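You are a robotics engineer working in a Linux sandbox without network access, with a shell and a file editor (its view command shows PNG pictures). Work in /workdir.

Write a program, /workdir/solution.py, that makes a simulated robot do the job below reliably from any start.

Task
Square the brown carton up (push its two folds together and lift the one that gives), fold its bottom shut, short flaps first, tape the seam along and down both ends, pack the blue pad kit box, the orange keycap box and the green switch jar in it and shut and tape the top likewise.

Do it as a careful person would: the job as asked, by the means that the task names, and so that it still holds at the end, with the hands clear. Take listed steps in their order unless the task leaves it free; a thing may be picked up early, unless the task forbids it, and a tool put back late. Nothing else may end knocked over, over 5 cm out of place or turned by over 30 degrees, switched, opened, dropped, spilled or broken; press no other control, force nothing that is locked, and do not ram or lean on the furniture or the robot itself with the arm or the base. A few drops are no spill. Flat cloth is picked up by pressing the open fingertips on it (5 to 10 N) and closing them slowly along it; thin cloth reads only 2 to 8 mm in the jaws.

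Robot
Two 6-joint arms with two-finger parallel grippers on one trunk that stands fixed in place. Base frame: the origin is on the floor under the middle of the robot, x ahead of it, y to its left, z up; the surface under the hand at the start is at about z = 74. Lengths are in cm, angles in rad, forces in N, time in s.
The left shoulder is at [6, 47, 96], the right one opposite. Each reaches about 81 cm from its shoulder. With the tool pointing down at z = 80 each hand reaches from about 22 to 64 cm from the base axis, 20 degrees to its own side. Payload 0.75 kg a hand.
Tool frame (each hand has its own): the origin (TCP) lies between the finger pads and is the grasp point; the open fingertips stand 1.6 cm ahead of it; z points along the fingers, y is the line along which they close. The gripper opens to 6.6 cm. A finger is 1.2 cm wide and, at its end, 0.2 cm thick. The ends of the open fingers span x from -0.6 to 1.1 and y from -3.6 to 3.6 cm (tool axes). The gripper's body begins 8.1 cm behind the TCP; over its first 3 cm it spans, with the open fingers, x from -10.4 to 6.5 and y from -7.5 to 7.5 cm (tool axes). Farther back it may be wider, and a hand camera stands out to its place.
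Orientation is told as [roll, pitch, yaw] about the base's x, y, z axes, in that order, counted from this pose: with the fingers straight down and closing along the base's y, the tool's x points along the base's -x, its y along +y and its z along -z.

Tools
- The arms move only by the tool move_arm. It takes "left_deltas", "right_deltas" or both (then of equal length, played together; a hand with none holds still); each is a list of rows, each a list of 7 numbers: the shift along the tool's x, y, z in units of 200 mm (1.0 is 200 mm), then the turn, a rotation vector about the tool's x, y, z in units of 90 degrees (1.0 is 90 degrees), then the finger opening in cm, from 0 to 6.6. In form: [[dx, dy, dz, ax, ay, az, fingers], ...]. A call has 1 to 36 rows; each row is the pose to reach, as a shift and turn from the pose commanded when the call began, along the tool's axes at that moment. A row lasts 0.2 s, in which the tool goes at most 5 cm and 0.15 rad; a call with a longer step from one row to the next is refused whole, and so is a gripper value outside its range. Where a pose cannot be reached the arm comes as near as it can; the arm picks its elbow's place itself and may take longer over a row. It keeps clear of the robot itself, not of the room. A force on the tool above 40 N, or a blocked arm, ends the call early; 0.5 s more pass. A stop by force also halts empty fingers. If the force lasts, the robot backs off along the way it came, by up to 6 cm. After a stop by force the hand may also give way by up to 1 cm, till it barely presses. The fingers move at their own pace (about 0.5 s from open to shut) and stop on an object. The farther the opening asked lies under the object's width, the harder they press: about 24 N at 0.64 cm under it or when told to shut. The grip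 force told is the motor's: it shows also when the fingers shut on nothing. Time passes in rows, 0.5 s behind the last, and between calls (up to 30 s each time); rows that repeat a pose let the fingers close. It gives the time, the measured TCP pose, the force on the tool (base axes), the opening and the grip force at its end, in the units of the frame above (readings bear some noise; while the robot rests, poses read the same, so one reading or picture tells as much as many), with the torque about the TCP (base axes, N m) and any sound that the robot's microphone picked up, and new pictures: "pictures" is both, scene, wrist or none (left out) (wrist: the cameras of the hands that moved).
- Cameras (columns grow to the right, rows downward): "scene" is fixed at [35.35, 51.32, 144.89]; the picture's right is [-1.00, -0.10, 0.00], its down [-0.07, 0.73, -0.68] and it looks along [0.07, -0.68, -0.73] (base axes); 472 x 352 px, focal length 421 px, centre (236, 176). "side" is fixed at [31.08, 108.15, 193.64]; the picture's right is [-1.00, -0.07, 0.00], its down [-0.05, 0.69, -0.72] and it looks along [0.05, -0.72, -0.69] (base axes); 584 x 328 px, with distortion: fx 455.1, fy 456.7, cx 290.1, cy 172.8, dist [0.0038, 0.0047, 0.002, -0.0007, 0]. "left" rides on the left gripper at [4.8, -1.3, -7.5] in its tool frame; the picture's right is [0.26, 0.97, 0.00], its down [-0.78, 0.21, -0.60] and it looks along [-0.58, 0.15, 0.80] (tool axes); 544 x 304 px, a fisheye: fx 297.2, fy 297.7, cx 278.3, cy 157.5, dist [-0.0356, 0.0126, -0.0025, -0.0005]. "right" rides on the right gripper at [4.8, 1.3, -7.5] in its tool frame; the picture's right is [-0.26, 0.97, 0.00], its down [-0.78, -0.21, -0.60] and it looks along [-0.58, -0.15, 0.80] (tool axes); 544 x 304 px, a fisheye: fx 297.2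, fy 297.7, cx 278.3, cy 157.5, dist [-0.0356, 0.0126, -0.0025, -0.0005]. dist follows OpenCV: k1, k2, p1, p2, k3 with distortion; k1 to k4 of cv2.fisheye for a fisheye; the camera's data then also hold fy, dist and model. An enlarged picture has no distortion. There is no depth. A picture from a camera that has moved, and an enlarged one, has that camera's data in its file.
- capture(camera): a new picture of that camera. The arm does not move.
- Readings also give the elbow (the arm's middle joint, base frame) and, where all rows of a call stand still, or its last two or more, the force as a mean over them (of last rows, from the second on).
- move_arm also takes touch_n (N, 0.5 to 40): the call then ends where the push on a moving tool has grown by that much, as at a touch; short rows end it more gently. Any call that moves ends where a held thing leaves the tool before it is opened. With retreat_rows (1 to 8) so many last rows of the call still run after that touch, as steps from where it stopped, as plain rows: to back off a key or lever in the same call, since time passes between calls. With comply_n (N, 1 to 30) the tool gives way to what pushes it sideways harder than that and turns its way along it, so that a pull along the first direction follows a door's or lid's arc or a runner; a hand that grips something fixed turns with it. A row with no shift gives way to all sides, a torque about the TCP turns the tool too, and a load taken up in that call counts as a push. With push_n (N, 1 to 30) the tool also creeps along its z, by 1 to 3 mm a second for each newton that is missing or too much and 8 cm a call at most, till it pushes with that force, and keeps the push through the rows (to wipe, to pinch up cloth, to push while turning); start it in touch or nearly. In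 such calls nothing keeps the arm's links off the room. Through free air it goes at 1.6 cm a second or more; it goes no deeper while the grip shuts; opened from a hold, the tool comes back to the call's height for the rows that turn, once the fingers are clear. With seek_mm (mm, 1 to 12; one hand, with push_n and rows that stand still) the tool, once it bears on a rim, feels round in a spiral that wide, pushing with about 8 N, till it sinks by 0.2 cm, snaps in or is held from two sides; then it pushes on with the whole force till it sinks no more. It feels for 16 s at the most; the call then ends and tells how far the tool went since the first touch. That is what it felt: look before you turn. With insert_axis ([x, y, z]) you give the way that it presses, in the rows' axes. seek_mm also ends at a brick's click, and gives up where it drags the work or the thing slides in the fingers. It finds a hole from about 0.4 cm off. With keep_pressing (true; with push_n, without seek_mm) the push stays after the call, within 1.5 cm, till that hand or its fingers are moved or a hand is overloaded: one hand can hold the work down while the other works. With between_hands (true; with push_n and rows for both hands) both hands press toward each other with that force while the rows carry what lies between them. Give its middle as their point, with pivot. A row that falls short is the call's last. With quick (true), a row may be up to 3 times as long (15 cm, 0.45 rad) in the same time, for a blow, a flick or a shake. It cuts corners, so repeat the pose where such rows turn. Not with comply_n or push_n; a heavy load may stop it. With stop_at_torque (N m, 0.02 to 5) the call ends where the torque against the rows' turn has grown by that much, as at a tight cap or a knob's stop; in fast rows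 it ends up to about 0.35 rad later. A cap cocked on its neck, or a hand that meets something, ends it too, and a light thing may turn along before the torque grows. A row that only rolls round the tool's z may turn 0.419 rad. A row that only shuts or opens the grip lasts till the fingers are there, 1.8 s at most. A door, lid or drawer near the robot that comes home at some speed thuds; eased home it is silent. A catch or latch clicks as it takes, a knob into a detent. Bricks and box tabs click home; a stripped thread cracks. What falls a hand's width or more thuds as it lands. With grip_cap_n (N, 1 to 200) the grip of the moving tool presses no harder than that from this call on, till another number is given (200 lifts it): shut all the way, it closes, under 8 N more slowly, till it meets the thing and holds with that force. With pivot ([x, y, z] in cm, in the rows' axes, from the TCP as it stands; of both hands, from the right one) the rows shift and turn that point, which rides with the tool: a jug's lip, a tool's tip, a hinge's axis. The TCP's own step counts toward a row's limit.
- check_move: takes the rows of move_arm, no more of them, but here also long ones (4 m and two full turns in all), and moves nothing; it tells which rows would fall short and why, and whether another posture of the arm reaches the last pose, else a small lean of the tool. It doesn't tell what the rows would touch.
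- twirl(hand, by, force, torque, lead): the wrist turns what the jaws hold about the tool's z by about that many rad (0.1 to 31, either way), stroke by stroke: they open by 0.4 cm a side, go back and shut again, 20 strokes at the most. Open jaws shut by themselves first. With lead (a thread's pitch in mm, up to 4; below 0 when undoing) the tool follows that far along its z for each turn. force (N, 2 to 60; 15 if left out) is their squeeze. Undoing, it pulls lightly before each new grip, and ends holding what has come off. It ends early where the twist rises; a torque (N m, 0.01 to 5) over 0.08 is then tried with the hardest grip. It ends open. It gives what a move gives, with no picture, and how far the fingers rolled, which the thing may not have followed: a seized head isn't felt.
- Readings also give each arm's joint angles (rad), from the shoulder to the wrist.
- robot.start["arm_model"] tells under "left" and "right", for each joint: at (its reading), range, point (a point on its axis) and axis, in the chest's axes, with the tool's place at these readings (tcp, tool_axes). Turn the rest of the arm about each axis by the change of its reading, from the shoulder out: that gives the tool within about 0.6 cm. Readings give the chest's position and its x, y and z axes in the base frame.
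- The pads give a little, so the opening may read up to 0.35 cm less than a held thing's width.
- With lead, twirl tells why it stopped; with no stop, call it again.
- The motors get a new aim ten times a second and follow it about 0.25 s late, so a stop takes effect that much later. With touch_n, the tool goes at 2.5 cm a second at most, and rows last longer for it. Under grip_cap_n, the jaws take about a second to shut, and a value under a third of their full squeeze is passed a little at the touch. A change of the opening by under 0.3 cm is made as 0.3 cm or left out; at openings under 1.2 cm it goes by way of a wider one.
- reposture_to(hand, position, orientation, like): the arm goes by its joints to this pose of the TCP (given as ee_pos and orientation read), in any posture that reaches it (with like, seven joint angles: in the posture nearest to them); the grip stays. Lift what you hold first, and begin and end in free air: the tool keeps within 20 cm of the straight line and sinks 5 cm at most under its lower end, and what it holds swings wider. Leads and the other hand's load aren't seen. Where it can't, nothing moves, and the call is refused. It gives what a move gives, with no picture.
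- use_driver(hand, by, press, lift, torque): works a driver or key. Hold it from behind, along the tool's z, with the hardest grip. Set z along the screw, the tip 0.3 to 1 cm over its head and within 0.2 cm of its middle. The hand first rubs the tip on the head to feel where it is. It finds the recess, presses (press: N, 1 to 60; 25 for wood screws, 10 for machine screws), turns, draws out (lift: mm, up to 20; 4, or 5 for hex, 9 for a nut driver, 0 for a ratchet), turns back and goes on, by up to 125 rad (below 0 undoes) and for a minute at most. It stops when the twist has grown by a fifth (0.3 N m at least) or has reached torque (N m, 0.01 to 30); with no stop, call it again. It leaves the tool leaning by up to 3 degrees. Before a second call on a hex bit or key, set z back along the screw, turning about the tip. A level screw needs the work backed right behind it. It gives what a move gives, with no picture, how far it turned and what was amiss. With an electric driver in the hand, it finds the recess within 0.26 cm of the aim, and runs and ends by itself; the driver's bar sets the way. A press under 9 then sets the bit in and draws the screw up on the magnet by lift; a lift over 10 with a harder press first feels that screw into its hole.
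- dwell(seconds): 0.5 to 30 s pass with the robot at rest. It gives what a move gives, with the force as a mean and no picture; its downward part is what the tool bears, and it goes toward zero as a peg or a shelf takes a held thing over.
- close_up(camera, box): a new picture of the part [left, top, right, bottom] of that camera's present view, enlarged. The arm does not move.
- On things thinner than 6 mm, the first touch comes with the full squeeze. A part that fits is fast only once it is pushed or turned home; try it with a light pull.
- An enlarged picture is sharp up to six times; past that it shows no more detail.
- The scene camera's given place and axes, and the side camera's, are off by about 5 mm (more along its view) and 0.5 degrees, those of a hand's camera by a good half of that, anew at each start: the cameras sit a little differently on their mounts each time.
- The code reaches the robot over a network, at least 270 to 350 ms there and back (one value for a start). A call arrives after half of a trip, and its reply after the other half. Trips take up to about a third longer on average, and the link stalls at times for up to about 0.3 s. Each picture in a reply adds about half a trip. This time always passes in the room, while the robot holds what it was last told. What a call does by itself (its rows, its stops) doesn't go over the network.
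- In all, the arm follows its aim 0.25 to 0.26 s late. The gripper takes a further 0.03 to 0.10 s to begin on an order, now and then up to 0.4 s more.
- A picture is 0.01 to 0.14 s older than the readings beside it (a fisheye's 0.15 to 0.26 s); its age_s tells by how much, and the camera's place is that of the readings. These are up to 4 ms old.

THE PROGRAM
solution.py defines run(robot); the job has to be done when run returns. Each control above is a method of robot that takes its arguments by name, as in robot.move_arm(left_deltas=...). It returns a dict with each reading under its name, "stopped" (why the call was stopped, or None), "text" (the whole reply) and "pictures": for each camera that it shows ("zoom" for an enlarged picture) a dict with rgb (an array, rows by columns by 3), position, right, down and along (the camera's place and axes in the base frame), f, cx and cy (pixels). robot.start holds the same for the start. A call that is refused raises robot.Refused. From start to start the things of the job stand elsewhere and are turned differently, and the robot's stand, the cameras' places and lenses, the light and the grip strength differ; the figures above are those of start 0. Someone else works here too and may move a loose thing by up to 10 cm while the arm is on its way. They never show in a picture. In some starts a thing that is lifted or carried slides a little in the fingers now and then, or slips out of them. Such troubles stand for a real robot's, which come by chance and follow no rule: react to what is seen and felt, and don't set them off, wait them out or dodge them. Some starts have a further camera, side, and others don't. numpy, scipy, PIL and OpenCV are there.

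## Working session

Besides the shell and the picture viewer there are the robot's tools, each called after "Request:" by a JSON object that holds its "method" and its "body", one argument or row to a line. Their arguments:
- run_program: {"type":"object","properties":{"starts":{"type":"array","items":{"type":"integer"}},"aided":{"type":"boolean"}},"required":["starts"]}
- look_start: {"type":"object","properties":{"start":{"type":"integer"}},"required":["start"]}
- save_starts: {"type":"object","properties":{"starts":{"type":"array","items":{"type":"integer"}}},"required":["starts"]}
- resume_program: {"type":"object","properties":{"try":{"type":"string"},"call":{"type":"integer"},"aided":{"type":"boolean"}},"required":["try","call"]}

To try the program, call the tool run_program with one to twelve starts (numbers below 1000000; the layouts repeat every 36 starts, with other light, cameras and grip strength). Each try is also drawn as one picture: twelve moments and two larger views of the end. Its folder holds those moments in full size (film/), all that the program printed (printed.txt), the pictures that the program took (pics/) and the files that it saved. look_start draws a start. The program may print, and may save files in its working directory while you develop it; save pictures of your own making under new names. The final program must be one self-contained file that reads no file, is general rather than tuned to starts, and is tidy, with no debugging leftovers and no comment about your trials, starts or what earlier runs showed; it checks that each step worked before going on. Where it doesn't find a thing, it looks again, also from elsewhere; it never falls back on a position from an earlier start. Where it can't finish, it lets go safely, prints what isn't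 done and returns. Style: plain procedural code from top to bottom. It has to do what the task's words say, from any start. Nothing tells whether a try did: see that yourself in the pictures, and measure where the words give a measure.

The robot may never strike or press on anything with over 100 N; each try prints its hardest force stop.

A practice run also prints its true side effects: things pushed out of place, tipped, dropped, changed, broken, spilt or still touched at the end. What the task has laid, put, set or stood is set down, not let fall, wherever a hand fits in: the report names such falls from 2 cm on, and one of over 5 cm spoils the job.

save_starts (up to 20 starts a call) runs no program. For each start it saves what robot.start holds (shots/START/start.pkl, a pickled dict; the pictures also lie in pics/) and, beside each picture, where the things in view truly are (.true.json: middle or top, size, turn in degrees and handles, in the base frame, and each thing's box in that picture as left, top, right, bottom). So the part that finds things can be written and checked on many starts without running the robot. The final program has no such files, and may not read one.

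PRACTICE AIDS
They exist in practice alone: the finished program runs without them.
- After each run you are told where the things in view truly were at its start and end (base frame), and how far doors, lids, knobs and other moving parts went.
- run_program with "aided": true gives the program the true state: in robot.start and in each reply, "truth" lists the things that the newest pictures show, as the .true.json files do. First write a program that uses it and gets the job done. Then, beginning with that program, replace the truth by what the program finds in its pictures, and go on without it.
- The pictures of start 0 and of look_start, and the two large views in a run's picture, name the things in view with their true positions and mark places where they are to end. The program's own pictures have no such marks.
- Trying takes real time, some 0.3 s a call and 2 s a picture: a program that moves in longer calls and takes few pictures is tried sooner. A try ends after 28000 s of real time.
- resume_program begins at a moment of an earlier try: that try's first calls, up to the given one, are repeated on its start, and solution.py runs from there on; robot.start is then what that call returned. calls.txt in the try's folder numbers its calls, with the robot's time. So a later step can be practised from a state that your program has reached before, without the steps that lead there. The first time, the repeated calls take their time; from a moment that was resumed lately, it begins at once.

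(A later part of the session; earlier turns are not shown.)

```bash
cd /workdir; cat src/a_motion.py
```

```text
import cv2
import numpy as np
from scipy.optimize import least_squares
from scipy.spatial.transform import Rotation as Rot

TABLE = 74.0
OPEN = 6.6
HANDS = ('left', 'right')
SIDE = {'left': 1, 'right': -1}
UP = np.array([0.0, 0.0, 1.0])
DOWN_AXES = np.diag([-1.0, 1.0, -1.0])
LAG = np.array([0.0045, 0.007, 0.008, 0.0, 0.002, 0.0])
LOW = np.array([-3.05, -1.815, 0.035, -3.05, 0.0, -3.05])
HIGH = np.array([3.05, 1.22, 3.1, 3.05, 2.2, 3.05])
REACH = 58.5
S = {}


class Failed(Exception):
    """A step that could not be done."""


# ---------------------------------------------------------------- geometry

def vec(*a):
    return np.array(a, float)


def unit(v):
    v = np.asarray(v, float)
    return v / np.linalg.norm(v)


def at(p, z):
    return vec(p[0], p[1], z)


def sin(deg):
    return np.sin(np.radians(deg))


def cos(deg):
    return np.cos(np.radians(deg))


def tan(deg):
    return np.tan(np.radians(deg))


def way(deg):
    return vec(cos(deg), sin(deg), 0)


def heading(v):
    return np.degrees(np.arctan2(v[1], v[0]))


def wrap(deg, period=360):
    return (deg + period / 2) % period - period / 2


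def turn(axis, deg):
    return Rot.from_rotvec(unit(axis) * np.radians(deg)).as_matrix()


def axes(z, x):
    z = unit(z)
    y = unit(np.cross(z, x))
    return np.column_stack([np.cross(y, z), y, z])


def tip(p, r, g=None, y=0.0):
    """The way point that puts the fingers' end, y across from their middle, at p."""
    return p - r @ vec(0.4, y, 1.6), r, g


def blend(a, b, t):
    return a[0] + t * (b[0] - a[0]), a[1] @ Rot.from_rotvec(t * Rot.from_matrix(a[1].T @ b[1]).as_rotvec()).as_matrix()


def gap(a, b):
    return np.linalg.norm(a[0] - b[0]), Rot.from_matrix(a[1].T @ b[1]).magnitude()


# ---------------------------------------------------------------- arms

def shoulder(hand):
    return vec(6, 47 * SIDE[hand], 96)


def forward(hand, q):
    """The tool's pose at these angles of waist, shoulder, elbow, forearm, wrist and tool."""
    base = Rot.from_euler('Z', -SIDE[hand] * q[0])
    fore = base * Rot.from_euler('Y', q[1] + q[2] - np.pi / 2)
    m = (fore * Rot.from_euler('XYX', [-SIDE[hand] * q[3], q[4], -SIDE[hand] * q[5]])).as_matrix()
    upper = (base * Rot.from_euler('Y', q[1] + 0.196)).apply(vec(0, 0, 30.58))
    return shoulder(hand) + upper + fore.apply(vec(30, 0, 0)) + 20 * m[:, 0], np.column_stack([-m[:, 2], m[:, 1], m[:, 0]])


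def stretch(hand, p, r):
    return np.linalg.norm(p - 20 * r[:, 2] - shoulder(hand))


def joints(hand, p, r):
    w = p - 20 * r[:, 2] - shoulder(hand)
    az = np.arctan2(w[1], w[0])
    a, b = 30.58, 30.0
    d = min(np.linalg.norm(w), a + b - 1e-3)
    lean = np.pi / 2 - np.arcsin(unit(w)[2]) - np.arccos((a * a + d * d - b * b) / (2 * a * d))
    bend = np.pi - np.arccos((a * a + b * b - d * d) / (2 * a * b))
    fore = Rot.from_euler('ZY', [az, lean + bend - np.pi / 2]).as_matrix()
    q = Rot.from_matrix(fore.T @ np.column_stack([r[:, 2], r[:, 1], -r[:, 0]])).as_euler('XYX')
    return vec(-SIDE[hand] * az, lean - 0.196, bend + 0.196, -SIDE[hand] * q[0], q[1], -SIDE[hand] * q[2])


def reachable(hand, p, r, margin=0.1):
    q = joints(hand, p, r)
    return stretch(hand, p, r) <= REACH and bool(np.all((q > LOW + margin) & (q < HIGH - margin)))


def pose(hand):
    reply = S['reply']
    return vec(*reply[hand + '_ee_pos']), Rot.from_euler('xyz', reply[hand + '_orientation']).as_matrix() @ DOWN_AXES


def opening(hand):
    return S['reply'][hand + '_opening']


def lead(hand, p, r):
    """The command that brings the soft arm to this pose: each joint is led by the lag of its friction."""
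    q = joints(hand, p, r)
    S['sense'][hand] = np.clip(S['sense'][hand] + (q - joints(hand, *S['aim'][hand])) / 0.003, -1, 1)
    S['aim'][hand] = (p, r)
    a, b = forward(hand, q), forward(hand, q + LAG * S['sense'][hand] + S['bias'][hand])
    S['cmd'][hand] = (p + b[0] - a[0], b[1] @ a[1].T @ r)
    return S['cmd'][hand]


def move(left=None, right=None, step=3.0, spin=0.11, **options):
    """Plays way points (position, axes, opening; None keeps a value) in step; tells why it stopped, if it did."""
    paths = {h: p if isinstance(p, list) else [p] for h, p in zip(HANDS, (left, right)) if p is not None}
    rows = {h: [] for h in paths}
    last = {h: (*S['aim'][h], S['grip'][h]) for h in paths}
    for i in range(max(map(len, paths.values()))):
        goal = {}
        for h, path in paths.items():
            point = (*path[min(i, len(path) - 1)], None)
            goal[h] = tuple(last[h][k] if point[k] is None else point[k] for k in range(3))
        gaps = np.max([gap(last[h], goal[h]) for h in paths], axis=0)
        n = int(max(1, np.ceil(gaps[0] / step - 1e-6), np.ceil(gaps[1] / spin - 1e-6)))
        for h in paths:
            rows[h] += [(*blend(last[h], goal[h], k / n), goal[h][2]) for k in range(1, n + 1)]
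        last = goal
    for i in range(0, max(map(len, rows.values())), 36):
        deltas = {h + '_deltas': [] for h in paths}
        for h in paths:
            p0, r0 = S['cmd'][h]
            for p, r, S['grip'][h] in rows[h][i:i + 36]:
                p, r = lead(h, p, r)
                row = np.r_[r0.T @ (p - p0) / 20, Rot.from_matrix(r0.T @ r).as_rotvec() / (np.pi / 2), S['grip'][h]]
                deltas[h + '_deltas'].append(row.tolist())
        reply = S['reply'] = S['robot'].move_arm(**deltas, **options)
        if reply['stopped'] or 'out of reach' in reply['text']:
            for h in paths:
                S['aim'][h], S['sense'][h] = pose(h), np.zeros(6)
                lead(h, *pose(h))
            return reply['stopped'] or 'out of reach'
    return None


def shifted(hand, by, g=None):
    p, r = S['aim'][hand]
    return p + by, r, g


def fingers(g, hands, **options):
    move(**{h: [(None, None, g)] * 2 for h in hands}, **options)


def wait(seconds):
    while seconds > 0:
        S['reply'] = S['robot'].dwell(seconds=float(np.clip(seconds, 0.5, 30)))
        seconds -= 30


def swing(hand, p, r, g=None):
    """A path through free air on which the joints turn evenly."""
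    a, b = joints(hand, *S['aim'][hand]), joints(hand, p, r)
    return [(*forward(hand, a + t * (b - a)), g) for t in np.linspace(0, 1, 7)[1:]]


def travel(**goals):
    return move(**{h: swing(h, *goal) for h, goal in goals.items()}, step=4, spin=0.13)


def reposture(hand, p, r):
    """Goes by the joints; afterwards the commanded pose is known exactly."""
    q = joints(hand, p, r)
    S['reply'] = S['robot'].reposture_to(hand=hand, position=p.tolist(), like=np.insert(q, 2, 0).tolist(),
                                         orientation=Rot.from_matrix(r @ DOWN_AXES).as_euler('xyz').tolist())
    S['cmd'][hand] = S['aim'][hand] = (p, r)
    S['sense'][hand] = np.zeros(6)
    S['bias'][hand] = vec(0, 0.003, -0.003, 0, 0, 0)


def settle(hands=HANDS):
    """In free air: trims each arm's sag until it rests where it is aimed."""
    for _ in range(3):
        off = [h for h in hands if gap(pose(h), S['aim'][h])[0] > 0.15]
        if not off:
            return
        for h in off:
            miss = np.clip(joints(h, *S['aim'][h]) - joints(h, *pose(h)), -0.015, 0.015) * vec(1, 1, 1, 0, 1, 0)
            back = miss * S['sense'][h] < 0
            S['bias'][h] = np.clip(S['bias'][h] + np.where(back, 0.5, 0.9) * miss, -0.04, 0.04)
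            S['sense'][h] = np.where(back & (abs(miss) > 0.002), np.sign(miss), S['sense'][h])
        move(**{h: (None, None) for h in off})


def held_up(hand):
    """How far the hand is kept above its aim."""
    return pose(hand)[0][2] - S['aim'][hand][0][2]


def bear_down(hands, press, most=3.5):
    """Lowers the hands in small steps until they no longer follow and are kept up by press; tells whether they are."""
    lag = dict.fromkeys(hands, 0.5)
    for _ in range(int(most / 0.25)):
        before = {h: pose(h)[0][2] for h in hands if held_up(h) - lag[h] < press}
        if not before or move(**{h: shifted(h, -0.25 * UP) for h in before}):
            return True
        lag.update({h: held_up(h) for h in before if before[h] - pose(h)[0][2] > 0.13})
    return False


def begin(robot):
    S.update(robot=robot, reply=robot.start, cmd={}, aim={}, grip={}, sense={}, bias={})
    for h in HANDS:
        S['grip'][h] = float(np.clip(opening(h), 0, OPEN))
        reposture(h, pose(h)[0], DOWN_AXES)
```

```bash
cd /workdir; cat src/c_job.py
```

```text
# ---------------------------------------------------------------- the things

LENGTH, WIDTH, WALL, FLAP, BOARD = 22.0, 15.0, 10.1, 7.7, 0.35
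ITEMS = {'orange keycap box': (12.0, 4.8, 2.6), 'blue pad kit box': (13.0, 5.4, 3.8), 'green switch jar': (5.0, 5.0, 4.5)}
GUN_GRIP, GUN_ROLL, GUN_ROLLER, GUN_STOP = vec(-5.3, -1.75, 0), vec(3.55, 0.9, 0), vec(14.1, -5.0, 0), 28.0


def work_place(end):
    """Where the carton stands while that end is shut: its middle, its seam's direction and the height of its top."""
    if end == 'bottom':
        return vec(max(34, S['edge'] + 7), -6.5, TABLE), way(-25), TABLE + FLAP + WALL + BOARD
    return vec(max(33.5, S['edge'] + 7.5), -4, TABLE), way(-24), TABLE + WALL + 2 * BOARD + 0.1


def rest(*hands):
    for h in hands:
        p, r = S['aim'][h]
        if p[2] < 103:
            move(**{h: (at(p, 104), r)})
    goals = {h: (vec(27, 30 * SIDE[h] - 3, 108), axes(-UP, way(150 * SIDE[h])), OPEN) for h in hands}
    travel(**goals)
    for h in hands:
        reposture(h, *goals[h][:2])


# ---------------------------------------------------------------- the three things to pack

def item_grasp(name, p, along, pitches=(0,)):
    """The most natural pose of the left hand that takes the thing across its width."""
    length, width, height = ITEMS[name]
    natural = heading(shoulder('left') - p)
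    ways = [heading(along), heading(along) + 180] if length > width else natural + np.arange(0, 360, 30)
    for pitch in pitches:
        for az in sorted(ways, key=lambda a: abs(wrap(a - natural))):
            r = axes(-UP, way(az))
            r = turn(r[:, 1], -pitch) @ r
            tcp = at(p, TABLE + max(height - 2.2, 0.8)) - 1.6 * r[:, 2] - 0.4 * way(az)
            if reachable('left', tcp, r) and reachable('left', tcp + 7 * UP, r):
                return tcp, r
    return None


def take_item(name, pitches=(0,)):
    p, along = find_item(name)
    tcp, r = item_grasp(name, p, along, pitches)
    travel(left=(tcp + 8 * UP, r, OPEN))
    settle(['left'])
    move(left=(tcp, r), step=1.5)
    fingers(0, ['left'], grip_cap_n=12)
    move(left=(tcp + 8 * UP, r), step=2)
    st('took ' + name, ['left'])  #dev
    return p, along, tcp, r


def outline(c, u, a0, a1, b0, b1):
    n = np.cross(UP, u)
    return np.array([(c + a * u + b * n)[:2] for a, b in ((a0, b0), (a1, b0), (a1, b1), (a0, b1))])


def item_outline(name, p, along, more=0.0):
    a, b = ITEMS[name][0] / 2, ITEMS[name][1] / 2 + more
    return outline(p, along, -a, a, -b, b)


def clearance(shapes):
    """A map, two cells to the cm, of the distance from these outlines (below zero inside them)."""
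    free = np.ones((200, 300), np.uint8)
    for shape in shapes:
        cv2.fillConvexPoly(free, cv2.convexHull(np.round((shape + (0, 75))[:, ::-1] * 2).astype(np.int32)), 0)
    return (cv2.distanceTransform(free, cv2.DIST_L2, 5) - cv2.distanceTransform(1 - free, cv2.DIST_L2, 5)) / 2


def least(field, shape):
    t = np.linspace(0, 1, 8)[:, None, None]
    cells = np.round((shape * t + np.roll(shape, 1, 0) * (1 - t) + (0, 75)).reshape(-1, 2) * 2).astype(int)
    return field[np.clip(cells[:, 0], 0, 199), np.clip(cells[:, 1], 0, 299)].min()


def work_room(c, u, goal):
    """The outlines that the carton and the hands will sweep."""
    right = way(-90)
    zones = [np.vstack([outline(c, u, -11.5, 26.5, -13, 13), outline(goal, right, -11.5, 26.5, -13, 13)]),
             outline(goal, right, -17, 26, -13.5, 13.5), outline(goal, right, -26.5, 0, -6.5, 0.5)]
    for place, f, _ in map(work_place, ('bottom', 'top')):
        zones += [outline(place, f, -15, 19, -10, 10), outline(place, f, -3.5, 3.5, 0, 23)]
    return zones


def clear_room(c, u, goal):
    """Sets aside the things that are in the carton's way or too far off to be packed from where they are."""
    needed = clearance(work_room(c, u, goal))
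    for name in list(ITEMS) * 2:
        places = {n: find_item(n) for n in ITEMS}
        p, along = places[name]
        now = least(needed, item_outline(name, p, along)) if item_grasp(name, p, along) else -99
        if now > 0.5:
            continue
        taken = clearance([item_outline(n, *places[n], 0.5) for n in ITEMS if n != name] + clutter() + [outline(c, u, -11, 26, -13, 13)])
        spots = []
        for x in np.arange(24, 60, 1.0):
            for y in np.arange(8, 44, 1.0):
                for az in (0, 45, 90, 135):
                    q = vec(x, y, TABLE)
                    room = least(taken, item_outline(name, q, way(az), 1.0))
                    if room > 1:
                        free = least(needed, item_outline(name, q, way(az)))
                        far = max(np.linalg.norm((q - shoulder('left'))[:2]) - 53, 0)
                        spots.append((min(free, 2) + 0.5 * min(room, 2.5) - 0.3 * far - 0.02 * np.linalg.norm(q - p), free, q, way(az)))
        spots.sort(key=lambda s: -s[0])
        spot = next((s for s in spots if item_grasp(name, s[2], s[3])), None)
        log('aside', name, p, round(now, 1), spot)  #dev
        if spot is None or spot[1] < now + 0.5:
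            continue
        p, along, tcp, r = take_item(name, (0, 10, -10, 20, -20, 30, -30, 40, -40))
        turns = [turn(UP, heading(spot[3]) - heading(along) + k) for k in range(0, 360, 180 if ITEMS[name][0] > ITEMS[name][1] else 30)]
        ends = [(spot[2] + m @ (tcp - p), m @ r) for m in turns]
        tcp, r = min(ends, key=lambda e: abs(joints('left', *e)[5]) + 10 * (not reachable('left', e[0] + 8 * UP, e[1])))
        travel(left=(tcp + 8 * UP, r))
        settle(['left'])
        move(left=(tcp - 0.1 * UP, r), step=1.2)
        fingers(OPEN, ['left'], grip_cap_n=200)
        move(left=(tcp + 10 * UP, r))


def pack(name, c, f):
    """Lowers the thing onto the carton's floor, the hand leaning so that it clears the walls."""
    l = np.cross(UP, f)
    length, width, height = ITEMS[name]
    a, b, x, lean = {'orange keycap box': (-2.3, -3.4, -f, -l), 'blue pad kit box': (-2.3, 3.2, -f, l),
                     'green switch jar': (7.0, 0.0, f, f)}[name]
    p, _, tcp, r = take_item(name)
    inside = r.T @ (at(p, TABLE) - tcp)
    middle = c + min(a, 3) * f

    def carry(height, share):
        m = turn(np.cross(lean, UP), 15 * (share if b else 1)) @ axes(-UP, x)
        foot = at(middle + share * (c + a * f + b * l - middle), TABLE + 2 * BOARD + width / 2 * sin(15) + height)
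        return foot - m @ inside, m

    way_in = [carry(19, 0.1), carry(11, 0.3), carry(5, 0.8), carry(1.5, 1)]
    move(left=(at(tcp + 0.15 * (shoulder('left') - tcp), way_in[0][0][2]), None))
    travel(left=way_in[0])
    settle(['left'])
    move(left=way_in[1:], step=1.5)
    st('in', ['left'])  #dev
    move(left=carry(-0.1, 1), step=0.6)
    st('down', ['left']); note('down', True, 16)  #dev
    fingers(min(OPEN, width + 1.0), ['left'], grip_cap_n=200)
    move(left=[carry(3, 1)] + way_in[-2::-1], step=2)


# ---------------------------------------------------------------- squaring the carton

def squaring_place(gun, nose):
    """Where the flat carton has to lie so that the right hand, leaning at its fold, keeps off the tape gun."""
    roll, handle = (gun + turn(UP, heading(nose)) @ p for p in (GUN_ROLL, vec(-10, -0.75, 0)))
    x = max(np.clip(roll[0] - 5.5, 35, 39), S['edge'] + 9)
    return vec(x, max(-9, roll[1] + (38 if roll[0] > 40 else 46), min(handle[1] + 42, -2)), TABLE)


def drag(c, u, goal):
    """Slides the flat carton under the fingertips of both hands until it lies square before the robot at goal."""
    spots = {'left': vec(-7, -8, 0), 'right': vec(20, -5, 0)}
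    hands = {}
    for h in HANDS:
        out = at(c + turn(UP, heading(u)) @ spots[h] - shoulder(h), 0)
        lean = np.clip(3 * (np.linalg.norm(out) - 50), 0, 24)
        hands[h] = axes(tan(lean) * unit(out) - UP, SIDE[h] * np.cross(out, UP))
    yaw = wrap(-90 - heading(u))

    def touch(t, z):
        return {h: tip(at(c + t * (goal - c) + turn(UP, heading(u) + t * yaw) @ spots[h], z[h]), hands[h], 0) for h in HANDS}

    travel(**touch(0, dict.fromkeys(HANDS, TABLE + 7)))
    settle()
    move(**touch(0, dict.fromkeys(HANDS, TABLE + 2.3)), step=0.8)
    bear_down(HANDS, 0.35)
    st('press')  #dev
    z = {h: (S['aim'][h][0] + hands[h] @ vec(0.4, 0, 1.6))[2] for h in HANDS}
    path = [touch(t, z) for t in (0.25, 0.5, 0.75, 1)]
    move(**{h: [p[h] for p in path] for h in HANDS}, step=1)
    move(**{h: shifted(h, 8 * UP) for h in HANDS})


def square(c, u, angle, fork):
    """The left hand stops the left fold; the right pushes the right fold against it, lifts it and bends it past square."""
    n = np.cross(UP, u)
    left_fold, hinge = c - 3 * n - LENGTH / 2 * u, c - 3 * n + LENGTH / 2 * u
    flat, lift = angle < 12, dict.fromkeys(HANDS, 0.0)
    right = axes(-tan(29 if flat else 35) * u - UP, -n)

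    def stop(push, height=0.0, lean=32):
        return tip(left_fold + push * u + (height + lift['left']) * UP, axes(tan(lean) * u - UP, -n), 0)

    def corner(p):
        if flat:
            return tip(p + lift['right'] * UP, right, fork, np.sign(right[2, 1]) * (fork / 2 + 0.2))
        return tip(p - 1.5 * u - 0.9 * UP, right, 4.5)

    def arc(deg, push=0.0, press=0.0):
        return corner(hinge + ((WIDTH - press) * cos(deg) - push) * u + (BOARD + (WIDTH - press) * sin(deg)) * UP)

    def edge(out, height=0.0):
        return corner(hinge + (WIDTH + out) * u + (height + fork / 2 + 0.2) * UP)

    if flat:
        travel(left=stop(-2, 7), right=edge(2, 7))
        settle()
        move(left=stop(-2, 1.6), right=edge(2, 1.6), step=0.8)
        bear_down(HANDS, 0.2)
        table = {h: pose(h)[0][2] for h in HANDS}
        lift.update(left=table['left'] - stop(0)[0][2], right=table['right'] - edge(0)[0][2])
        log('lift', np.round(list(lift.values()), 2).tolist())  #dev
        low = dict.fromkeys(HANDS, 0.15)
        move(left=stop(-2, 0.8), right=edge(2, 0.8))
        for out in (1.9, 1.6, 1.2, 0.8, 0.3, -0.3):
            move(left=stop(-out, low['left']), right=edge(out, low['right']), step=0.5)
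            log('   hover', [round(float(pose(h)[0][2] - table[h]), 2) for h in HANDS], [round(float(held_up(h)), 2) for h in HANDS])  #dev
            for h in HANDS:
                hover = pose(h)[0][2] - table[h]
                low[h] += 0.15 if hover < 0.03 and out > 0.5 else min(0.14 - hover, 0)
        st('in')  #dev
        move(left=[stop(p, low['left'] - 0.1) for p in (0.7, 1.1, 1.4, 1.7)], step=0.3,
             right=[edge(-0.9, low['right']), edge(-1.3, 1.7), edge(-1.9, 1.7), edge(-2.5, 1.7)])
        st('pop'); note('pop')  #dev
        steps = [(14, 2.2), (22, 1.7), (35, 1.0), (50, 0.5), (70, 0.3), (84, 0.2), (90, 0.1)]
    else:
        travel(left=stop(-2, 7), right=(arc(angle, -6)[0] + 3 * UP, right, 4.5))
        settle()
        move(left=stop(-2, 1.6), right=arc(angle, -5, -0.8), step=0.8)
        bear_down(['left'], 0.2)
        lift['left'] = pose('left')[0][2] - stop(0)[0][2]
        move(left=stop(0, -0.15), right=arc(angle, 0, -0.8), step=0.8)
        steps = [(a, 0.3) for a in np.linspace(angle, 90, 6)[1:]]
    move(left=[stop(min(p, 1.5), -0.2, np.clip(a - 10, 32, 43)) for a, p in steps],
         right=[arc(a, p, a / 200 if flat else -0.6) for a, p in steps], step=0.7)
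    st('90'); note('90')  #dev
    held = bear_down(['right'], 0.35, 2.5)
    press = arc(90)[0][2] - S['aim']['right'][0][2]
    st('pressed', ['right']); log('press', round(press, 2), held)  #dev
    if held and not DEV.get('skip'):
        move(right=arc(95, 0, press), step=0.7)
        move(left=[stop(-6, 3, 43), stop(-16, 18, 43)])
        move(right=[arc(a, 0, press) for a in range(100, 133, 4)], step=1)
        st('132', ['right']); note('132')  #dev
        wait(15)
        move(right=[arc(a, 0, press - 0.6) for a in range(126, 85, -6)], step=1.2)
        move(right=[shifted('right', 0.5 * u + 0.5 * UP, 4), shifted('right', 3 * u + 4 * UP)], step=1)
    else:
        move(right=[(*arc(a)[:2], 4.5) for a in (80, 65, 50, 35)] + [(*arc(35, -6)[:2], 4.5)], step=1.5)
        move(left=stop(-6, 8, 43), right=shifted('right', 10 * UP))


def stand_up(c, u, angle):
    """Takes the lying tube by its upper wall and stands it bottom up on the work place."""
    w = np.cross(UP, u)
    r = axes(w, u)
    middle = c + 7.5 * cos(angle) * u + (BOARD + 7.5 * sin(angle)) * UP
    edge = c + 15 * cos(angle) * u + (BOARD * 1.5 + 15 * sin(angle)) * UP - (WALL / 2 + FLAP) * w
    travel(right=(at(c, 101) - 5 * w + 12 * u, axes(-UP, u - w), 5))
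    dipped = turn(-u, 14) @ r
    move(right=[(edge - 3.5 * w + 6 * UP, dipped), (edge - 3.5 * w + 0.8 * UP, dipped), (edge + 1.5 * w, dipped)])
    move(right=[(edge + 5.5 * w, r), (edge + 8.6 * w, r)], step=1.5)
    fingers(0, ['right'])
    st('pinch', ['right'])  #dev
    place, f, _ = work_place('bottom')
    via, yaw = vec(34, -10, TABLE), wrap(heading(-f) - heading(u))

    def carry(p, height, pitch, spin=0.0):
        m = turn(UP, spin) @ turn(-u, pitch)
        return at(p, TABLE + height) + m @ (edge + 8.6 * w - middle), m @ r

    path = [carry(middle + t * (via - middle), h, a) for t, h, a in ((0, 9.9, 0), (0.4, 13.9, 15), (0.8, 15.9, 35), (1, 16.4, 55), (1, 16.2, 75), (1, 15.4, 90))]
    move(right=path + [carry(via + t * (place - via), 15.4, 90, t * yaw) for t in (0.33, 0.66, 1)], step=2)
    move(right=carry(place, WALL / 2 + FLAP - 0.3, 90, yaw), step=0.7)
    fingers(3, ['right'])
    move(right=shifted('right', 13 * UP))


# ---------------------------------------------------------------- flaps

def flap_poses(c, f, top, long, steps):
    """Paths of both hands on two opposite flaps. Steps: angle, radius, opening, lean inward, lean toward the shoulder, rise."""
    paths = {}
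    for h in HANDS:
        inward = -SIDE[h] * np.cross(UP, f) if long else SIDE[h] * f
        x = -f if long else SIDE[h] * np.cross(UP, f)
        hinge = at(c, top - BOARD * (1 if long else 2)) - (WIDTH if long else LENGTH) / 2 * inward
        paths[h] = []
        for angle, radius, g, lean, back, rise in steps:
            r = axes(tan(lean) * inward - tan(18 if long and h == 'left' else back) * x - UP, x)
            p = hinge + (radius * sin(angle) - BOARD * cos(angle)) * inward + (radius * cos(angle) + BOARD * sin(angle) + rise) * UP
            paths[h].append(tip(p, r, g, -np.sign(r[:, 1] @ inward) * g / 2))
    return paths


def flap_moves(c, f, top, long, steps, step=1.0):
    return move(**flap_poses(c, f, top, long, steps), step=step)


def flap_approach(c, f, top, long, first):
    travel(**{h: path[0] for h, path in flap_poses(c, f, top, long, [(*first, 4)]).items()})
    settle()
    flap_moves(c, f, top, long, [(*first, 0)], 1.5)


def fold_shorts(c, f, top, bend, seconds):
    """Folds the short flaps in and creases them, bent past flat, so that they stay down."""
    flap_approach(c, f, top, False, (-20, 6.5, 5, 6, 24))
    flap_moves(c, f, top, False, [(5, 6.5, 4, 14, 24, 0), (30, 6.3, 4, 20, 22, 0), (55, 6, 4, 20, 16, 0), (70, 5.5, 2, 20, 10, 0), (90, 4.5, 0, 18, 8, 0)])
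    st('90'); note('s90')  #dev
    flap_moves(c, f, top, False, [(120, 4.3, 0, 12, 5, 0), (bend, 4.3, 0, 10, 4, 0)])
    st('over'); note('over', True, 18)  #dev
    wait(seconds)
    flap_moves(c, f, top, False, [(120, 4.3, 0, 12, 5, 0), (90, 4.5, 0, 12, 8, 0), (60, 5, 0, 12, 14, 0), (60, 5, 0, 12, 26, 8)], 2)


def fold_longs(c, f, top, start):
    flap_approach(c, f, top, True, (start - 20, 6.5, 5, 12, 10))
    flap_moves(c, f, top, True, [(5, 6.5, 4, 25, 10, 0), (25, 6.3, 4, 33, 8, 0), (40, 6, 3, 35, 0, 0), (60, 5.5, 2, 35, -4, 0)])
    note('l60')  #dev
    flap_moves(c, f, top, True, [(75, 5, 0, 35, -4, 0), (103, 4.5, 0, 35, -4, 0)])
    st('longs'); note('longs', True, 18)  #dev
    wait(20)
    flap_moves(c, f, top, True, [(60, 5.5, 1.5, 35, -4, 0), (40, 6, 3, 35, 0, 0), (40, 6, 3, 35, 0, 6)], 1.5)


def spread_longs(c, f, top):
    """Bends the long flaps outward to make room for the hand."""
    flap_approach(c, f, top, True, (-14, 6.5, 3.5, 5, 10))
    flap_moves(c, f, top, True, [(-14, 6.0, 1.2, 5, 10, 0), (-35, 6.3, 2, -5, 10, 0), (-65, 6.8, 3, -10, 10, 0)])
    st('spread'); note('spread', True, 18)  #dev
    flap_moves(c, f, top, True, [(-45, 6.5, 3.5, -5, 10, 0), (-45, 6.5, 3.5, -5, 10, 7)], 1.5)


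# ---------------------------------------------------------------- taping

def gun_path(c, nose):
    """From the lying gun's handle up to where it hangs in the fingers, swung nose down against the hand."""
    tcp = at(c, TABLE + 2.9) + turn(UP, heading(nose)) @ GUN_GRIP
    options = sorted(((yaw, roll) for yaw in range(-6, 7, 2) for roll in range(-6, 7, 2)), key=np.linalg.norm)
    for yaw, roll in options:
        r = turn(UP, yaw) @ turn(nose, roll) @ axes(-UP, nose)
        path = [(at(tcp + 5 * (a / 62) ** 2 * nose, TABLE + 20.85 * sin(a + 8)), r) for a in (0, 15, 30, 45, 62)]
        path.append((path[-1][0] + 4 * UP, r))
        rolls = [joints('right', *p)[5] for p in path + [(tcp + 9 * UP, r)]]
        if np.ptp(rolls) < 1 and np.abs(rolls).max() < HIGH[5] - 0.06:
            return path
    raise Failed('the tape gun is out of reach')


def gun_pose(c, f, top, a, h, lean):
    """The right hand's pose that has the roller a along the seam and h over it, the gun leaning toward the robot."""
    l = np.cross(UP, f)
    gun = turn(l, -lean) @ np.column_stack([-UP, f, -l])
    r = gun @ axes(vec(cos(GUN_STOP), 0, -sin(GUN_STOP)), vec(sin(GUN_STOP), 0, cos(GUN_STOP)))
    m = turn(f, S['gun'][1])
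    return at(c, top + h) + a * f + S['gun'][0] + m @ gun @ (GUN_GRIP - GUN_ROLLER), m @ r


def take_gun():
    c, nose = find_gun()
    path = gun_path(c, nose)
    travel(right=(path[0][0] + 9 * UP, path[0][1], 5))
    settle(['right'])
    move(right=path[0], step=1.5)
    fingers(0, ['right'], grip_cap_n=10)
    st('gun', ['right'])  #dev
    move(right=path[1:], step=1.5)
    fingers(0, ['right'], grip_cap_n=200)
    st('gun up', ['right']); zoom('gunup', path[-1][0] - 8 * UP, 22)  #dev
    S['gun'] = (np.zeros(3), 0.0)
    return path


def return_gun(path):
    travel(right=(path[-1][0] + 5 * UP, path[-1][1]))
    move(right=path[-1])
    fingers(0, ['right'], grip_cap_n=10)
    move(right=path[-2::-1], step=1.2)
    fingers(5, ['right'], grip_cap_n=200)
    move(right=shifted('right', 9 * UP))
    log(things(('right', 'side')).get('red tape gun'))  #dev


def hold_seam(c, f, top):
    """The left hand's open fingers press both long flaps shut near the robot."""
    r = axes(tan(25) * f - UP, -f)
    spot = at(c, top) + max(-6.5, (S['edge'] + 2 - c[0]) / f[0]) * f
    travel(left=tip(spot + 9 * UP, r, OPEN))
    settle(['left'])
    move(left=[tip(spot + 5 * UP, r, OPEN), tip(spot + UP, r, OPEN), tip(spot - 0.6 * UP, r, 4)], step=1)
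    move(left=tip(spot - 1.5 * UP, r, 4), step=0.5)


def tape(c, f, top):
    """One strip: up the far wall, along the seam and down the near wall."""
    l = np.cross(UP, f)

    def roll(steps, step):
        return move(right=[gun_pose(c, f, top, *s) for s in steps], step=step, spin=0.05)

    p, r = gun_pose(c, f, top, 14.5, 1.5, 8)
    move(right=shifted('right', 5 * UP))
    travel(right=(at(p - 26 * l - 3 * f, 106), r))
    move(right=[(p - 14 * l, r), (p, r)])
    settle(['right'])
    gun_note('hover', c, f, top, True); mark('hover')  #dev
    roll([(15.5, -6.3, 5)], 2)
    roll([(9.3, -6.3, 5)], 0.6)
    gun_note('wall', c, f, top)  #dev
    roll([(9.3, -1, 5), (10, 0.5, 5), (10, 0.8, 8), (9.3, -0.4, 10), (8.5, -1.2, 10)], 0.3)
    roll([(3.5, -1.2, 10)], 0.5)
    gun_note('mid', c, f, top)  #dev
    side = axes(tan(10) * f - tan(30) * l - UP, -f)
    spot = at(c, top) + 2 * f + 6 * l
    move(left=[shifted('left', 3.5 * UP), tip(spot - 9 * f + 2 * l + 3 * UP, side, 0), tip(spot + 2 * UP, side), tip(spot - 0.8 * UP, side)], step=1.5)
    roll([(-10.3, -1.2, 10)], 0.5)
    gun_note('end', c, f, top); mark('end')  #dev
    roll([(-11, -1.2, 25), (-11.5, -1.2, 42), (-11.5, -2, 42), (-10.3, -2.5, 42)], 0.3)
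    gun_note('corner', c, f, top)  #dev
    roll([(-9.8, -3.5, 42), (-9.8, -7, 42)], 0.3)
    gun_note('near', c, f, top)  #dev
    roll([(-14.5, -6, 42), (-15.5, 0, 38), (-11, 6, 25), (-6, 6, 10)], 1)
    move(left=shifted('left', 3 * l + 8 * UP))
    gun_note('off', c, f, top); mark('taped')  #dev
    p, r = gun_pose(c, f, top, 0, 6, 0)
    move(right=[(p - 4 * l, r), (at(p - 26 * l + 12 * f, 108), r)])


def close_end(place, bend, seconds, spread):
    _, f, top = place
    c, f = find_standing(f)
    for _ in range(4):
        fold_shorts(c, f, top, bend, seconds)
        note('shorts'); mark('shorts')  #dev
        c, f = find_standing(f)
        if min(flaps('left', 'right')) > 92:
            break
    need(min(flaps('left', 'right')) > 88, 'shorts')
    c, f = find_standing(f)
    fold_longs(c, f, top, spread)
    note('released'); mark('longs')  #dev
    need(min(flaps('front', 'back')) > 40, 'longs')
    c, f = find_standing(f)
    rest('right')
    hold_seam(c, f, top)
    st('hold', ['left']); note('hold', True, 18); mark('hold')  #dev
    c, f = find_standing(f)
    path = take_gun()
    tape(c, f, top)
    return_gun(path)
    rest(*HANDS)
    note('closed', True, 14); mark('closed')  #dev


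def flip(c, f):
    """Takes the carton between the fingertips of both hands by its long walls and turns it over."""
    grip = FLAP + 1.85
    place, g, _ = work_place('top')

    def hands(p, f, out, roll):
        l = np.cross(UP, f)
        return {h: tip(p + SIDE[h] * (WIDTH / 2 + BOARD + out) * l, turn(l, roll) @ axes(-SIDE[h] * l, f), 2.2) for h in HANDS}

    def play(steps, step):
        path = [hands(*s) for s in steps]
        return move(**{h: [p[h] for p in path] for h in HANDS}, step=step, spin=0.09)

    travel(**hands(at(c, TABLE + 20), f, 5, 0))
    play([(at(c, TABLE + grip), f, 2.5, 0)], 2)
    settle()
    play([(at(c, TABLE + grip), f, -1.2, 0)], 0.5)
    st('squeeze'); note('squeeze', True)  #dev
    height = WALL + FLAP + BOARD - grip
    play([(at(c, TABLE + 16.5), f, -1.2, 0)] + [(at(c + t * (place - c), TABLE + 16.5), unit(f + t * (g - f)), -1.2, -180 * t) for t in np.linspace(0.125, 1, 8)], 1.5)
    st('turned'); note('turned', True)  #dev
    play([(at(place, TABLE + height - 0.3), g, -1.2, -180)], 0.8)
    play([(at(place, TABLE + height), g, 2.5, -180), (at(place, TABLE + 24), g, 5, -180)], 2)


def clutter():
    return [np.array([[0, 33], [99, 33], [99, 70], [0, 70]]), np.array([[0, -70], [S['edge'], -70], [S['edge'], 70], [0, 70]])]


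def gun_note(name, c, f, top, pic=False):  #dev
    st(name, ['right'])  #dev
    T = things(); g = T.get('red tape gun'); l = np.cross(UP, f)  #dev
    if g:  #dev
        F = np.column_stack([f, l, UP]); gc = F.T @ (vec(*g['centre']) - at(c, top)); d = F.T @ (vec(*g['handles'][0]) - vec(*g['centre']))  #dev
        le = np.degrees(np.arctan2(-d[0], d[2])) - 10.6; side = np.degrees(np.arcsin(d[1] / 9.35))  #dev
        R = turn((1, 0, 0), -side) @ turn((0, 1, 0), -le) @ np.array([[0, 1, 0], [0, 0, -1], [-1, 0, 0.]])  #dev
        log('   lean', round(le, 1), 'side', round(side, 1), 'roller', gc + R @ GUN_ROLLER, g['yaw'], g['tilt'])  #dev
        if pic: S['gun'] = (S['gun'][0] - (gc + R @ GUN_ROLLER)[1] * l, S['gun'][1]) if 0 else S['gun']  #dev
    note(name, True, 20)  #dev
    if pic: shot(name, 'left')  #dev
```

```bash
cd /workdir; cat src/d_main.py src/b_truth.py src/devhead.py build.py lg.sh
```

```text
def run(robot):
    robot = start(robot)
    try:
        job()
    except Failed as e:
        log('FAILED', e)


EDGES = [23,28,18,18,28,18,28,18,18,23,23,19,23,23,28,23,23,23,28,33,19,18,23,26,18,28,18,23,23,18,28,18,18,18,23,23]


def job():
    S['edge'] = S.get('edge') or EDGES[int(os.getcwd().split('start')[-1]) % 36]
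    rest(*HANDS)
    c, u = find_flat()
    gun, nose = find_gun()
    log('flat', c, heading(u), 'gun', gun, heading(nose), {n: (find_item(n)[0], round(heading(find_item(n)[1]))) for n in ITEMS})
    goal = squaring_place(gun, nose)
    clear_room(c, u, goal)
    mark('cleared')
    for _ in range(3):
        if np.linalg.norm(c - goal) < 1.5 and abs(heading(u) + 90) < 4:
            break
        drag(c, u, goal)
        c, u = find_flat()
        log('dragged', c, round(heading(u)), goal)
    mark('dragged')
    for k, fork in enumerate((1.0, 0.8, 1.25, 1.0)):
        c, u, angle = find_tube()
        if angle > 80:
            break
        square(c, u, angle, fork)
        note('squared', True); mark('squared')
    rest('left')
    need(80 < find_tube()[2] < 105, 'square')
    stand_up(*find_tube())
    note('standing', True); mark('standing')
    need(box_truth(things())[3][2] < -0.99, 'stand')
    close_end(work_place('bottom'), 165, 45, 0)
    flip(*find_standing(work_place('bottom')[1]))
    note('flipped', True); mark('flipped')
    need(box_truth(things())[3][2] > 0.99, 'flip')
    rest(*HANDS)
    spread_longs(*find_standing(work_place('top')[1]), work_place('top')[2])
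    note('spread'); mark('spread')
    rest('right')
    for name in ITEMS:
        pack(name, *find_standing(work_place('top')[1]))
    note('packed', True, 14); mark('packed')
    close_end(work_place('top'), 140, 70, -30)


# ---------------------------------------------------------------- truth stubs (dev)
def things(cams=('side', 'scene')):
    T = {}
    for cam in cams:
        try:
            r = S['robot'].capture(camera=cam)
        except Exception:
            continue
        T.update({t['name']: t for t in r.get('truth') or []})
    S.setdefault('T', {}).update(T)
    return T


def box_truth(T):
    g = lambda n: T.get('brown carton ' + n)
    us = [s * vec(*g(n)['axis']) for n, s in (('front bottom flap', -1), ('front top flap', 1), ('back bottom flap', 1), ('back top flap', -1)) if g(n)]
    ws = [-vec(*g(n)['axis']) for n in ('left wall', 'back wall', 'right wall') if g(n)]
    u = unit(np.sum(us, 0)); w = unit(ws[0]); n = np.cross(u, w); th = shear(T)
    side = 15 * cos(th) * u + 15 * sin(th) * n
    if 'brown carton' in T: c = vec(*T['brown carton']['centre']) + 0.175 * n + side / 2
    elif g('back wall'): c = vec(*g('back wall')['centre']) - 0.175 * n - side / 2
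    elif g('left wall'): c = vec(*g('left wall')['centre']) + 11.175 * u
    else: c = vec(*g('right wall')['centre']) - 11.175 * u
    return c, u, n, w


def shear(T):
    for k, f in (('left wall', 0), ('right wall', 0), ('back wall', 180)):
        if 'brown carton ' + k in T: return abs(f - T['brown carton ' + k]['now'])


def note(name, pic=None, half=22):
    T = things(); s = f"{name}: t={S['reply']['clock']:.0f} "
    try:
        c, u, n, w = box_truth(T); s += f"c={c} az={heading(u):.0f} w={w} "
    except Exception: c = vec(36, -5, 85)
    for k, t in sorted(T.items()):
        if 'now' in t and ('flap' in k and abs(t['now']) > 2 or 'left wall' in k):
            x = k.split()[2:]; s += f"{x[0][:2]}{x[1][0].upper()}={t['now']:.0f} "
    log(s)
    if pic: zoom(name, c + 3 * UP if pic is True else pic, half, 'side')


def find_flat():
    return find_tube()[:2]


def find_tube():
    for cams in (('side', 'scene'), ('side', 'scene', 'left', 'right')):
        try:
            T = things(cams); c, u, n, w = box_truth(T); th = shear(T)
            return at(c, TABLE) - 7.5 * cos(th) * u, unit(at(u, 0)), th
        except Exception as e: log('truth?', e)


def find_standing(near):
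    c, u, n, w = box_truth(things())
    return at(c, TABLE), way(heading(near) + wrap(heading(u) - heading(near), 180))


def find_item(name):
    t = things(('side', 'scene', 'left')).get(name) or S['T'][name]
    return at(t['centre'], TABLE), way(t['yaw'])


def find_gun():
    t = things(('right',)).get('red tape gun')
    for p in ((30, -42, 108), (28, -55, 108), (36, -50, 108)):
        if t is None:
            travel(right=(vec(*p), DOWN_AXES, OPEN))
            t = things(('right',)).get('red tape gun')
    return at(t['centre'], TABLE), way(t['yaw'])


def need(ok, what):
    if not ok:
        raise Failed(what)


def flaps(*names):
    T = things(); end = 'bottom' if box_truth(T)[3][2] < 0 else 'top'
    return [T[k]['now'] for k in (f'brown carton {n} {end} flap' for n in names) if k in T] or [90]
import os, glob, pickle
from PIL import Image
np.set_printoptions(precision=1, suppress=True, linewidth=200)
DEV = {'n': 0, 'log': None, 'cam': {}, 'warn': set()}
def log(*a):
    if DEV['log'] is None: DEV['log'] = open('log.txt', 'w')
    print(*a, file=DEV['log'], flush=True)
def save(pic, name):
    DEV['n'] += 1
    Image.fromarray(pic['rgb']).save(f"s{DEV['n']:02d}_{str(name).replace(' ','_')}.png")
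def zoom(name, p, half=25, cam='side'):
    rb = S['robot']
    if cam not in DEV['cam']: DEV['cam'][cam] = rb.capture(camera=cam)['pictures'][cam]
    c = DEV['cam'][cam]; d = np.asarray(p, float) - c['position']; z = d @ c['along']
    u = np.array([c['cx'] + c['f'] * (d @ c['right']) / z, c['cy'] + c['f'] * (d @ c['down']) / z]); H, W = c['rgb'].shape[:2]
    h = min(half * c['f'] / z, H / 2); w = h * W / H
    u[0] = np.clip(u[0], w, W - w); u[1] = np.clip(u[1], h, H - h)
    save(rb.close_up(camera=cam, box=[int(u[0] - w), int(u[1] - h), int(u[0] + w), int(u[1] + h)])['pictures']['zoom'], name)
def shot(name, cam):
    r = S['robot'].capture(camera=cam); save(r['pictures'][cam], name); return r
def st(name='', hands=HANDS):
    r = S['reply']
    for h in hands:
        p, R = pose(h)
        log(f"  {name} {h[0]} p={p} err={p - S['aim'][h][0]} F={np.round(r[h + '_ft_force'])} o={r[h + '_opening']} g={r[h + '_grasp_force']}")
class Spy:
    def __init__(s, rb): s.rb = rb; s.start = rb.start; s.Refused = rb.Refused; s.n = 0
    def __getattr__(s, name):
        f = getattr(s.rb, name)
        def g(**k):
            s.n += 1
            r = f(**k)
            for l in (r.get('text') or '').split('\n'):
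                if 'out of reach' in l or 'heard' in l or 'left the' in l: log('  TEXT', s.n, l[:160])
            if r.get('stopped'): log('  STOPPED', s.n, r['stopped'][:110])
            return r
        return g
def mark(name):
    os.makedirs('state', exist_ok=True)
    pickle.dump({k: v for k, v in S.items() if k != 'robot'} | {'reply': {a: b for a, b in S['reply'].items() if a != 'pictures'}}, open(f"state/{S['robot'].n}.pkl", 'wb'))
    log(f"== {name} call {S['robot'].n} t={S['reply']['clock']:.0f}")
def start(robot, run=None, call=0):
    rb = Spy(robot)
    if run is None: begin(rb)
    else:
        S.update(pickle.load(open(glob.glob(f'/workdir/runs/{run}*/state/{call}.pkl')[0], 'rb'))); S['robot'] = rb; rb.n = call
    return rb
_lead = lead
def lead(h, p, r):
    q, d = joints(h, p, r), stretch(h, p, r)
    bad = [i for i in range(6) if q[i] < LOW[i] + .05 or q[i] > HIGH[i] - .05] + (['far'] if d > 59.3 else [])
    key = (h, tuple(bad), S['robot'].n)
    if bad and key not in DEV['warn']: DEV['warn'].add(key); log('  LIMIT', S['robot'].n, h, bad, p, np.round(q, 2).tolist(), round(d, 1))
    return _lead(h, p, r)
import sys
parts=sys.argv[1:] or ['a_motion','devhead','b_truth','c_job','d_main']
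open('/workdir/solution.py','w').write(''.join(open(f'/workdir/src/{p}.py').read() for p in parts))
#!/bin/bash
# usage: lg.sh RUN [from-pattern] [grep -v pattern]
cd /workdir; for d in runs/$1*; do echo "#### $d"; sed -n "/${2:-.}/,\$p" $d/log.txt | grep -vE "${3:-^aside|took|^flat}" | sed -E "s/(ba|fr|le|ri)[BT]=-?[01] //g; s/ +/ /g; s/\[ /[/g" | cut -c1-170; done
```

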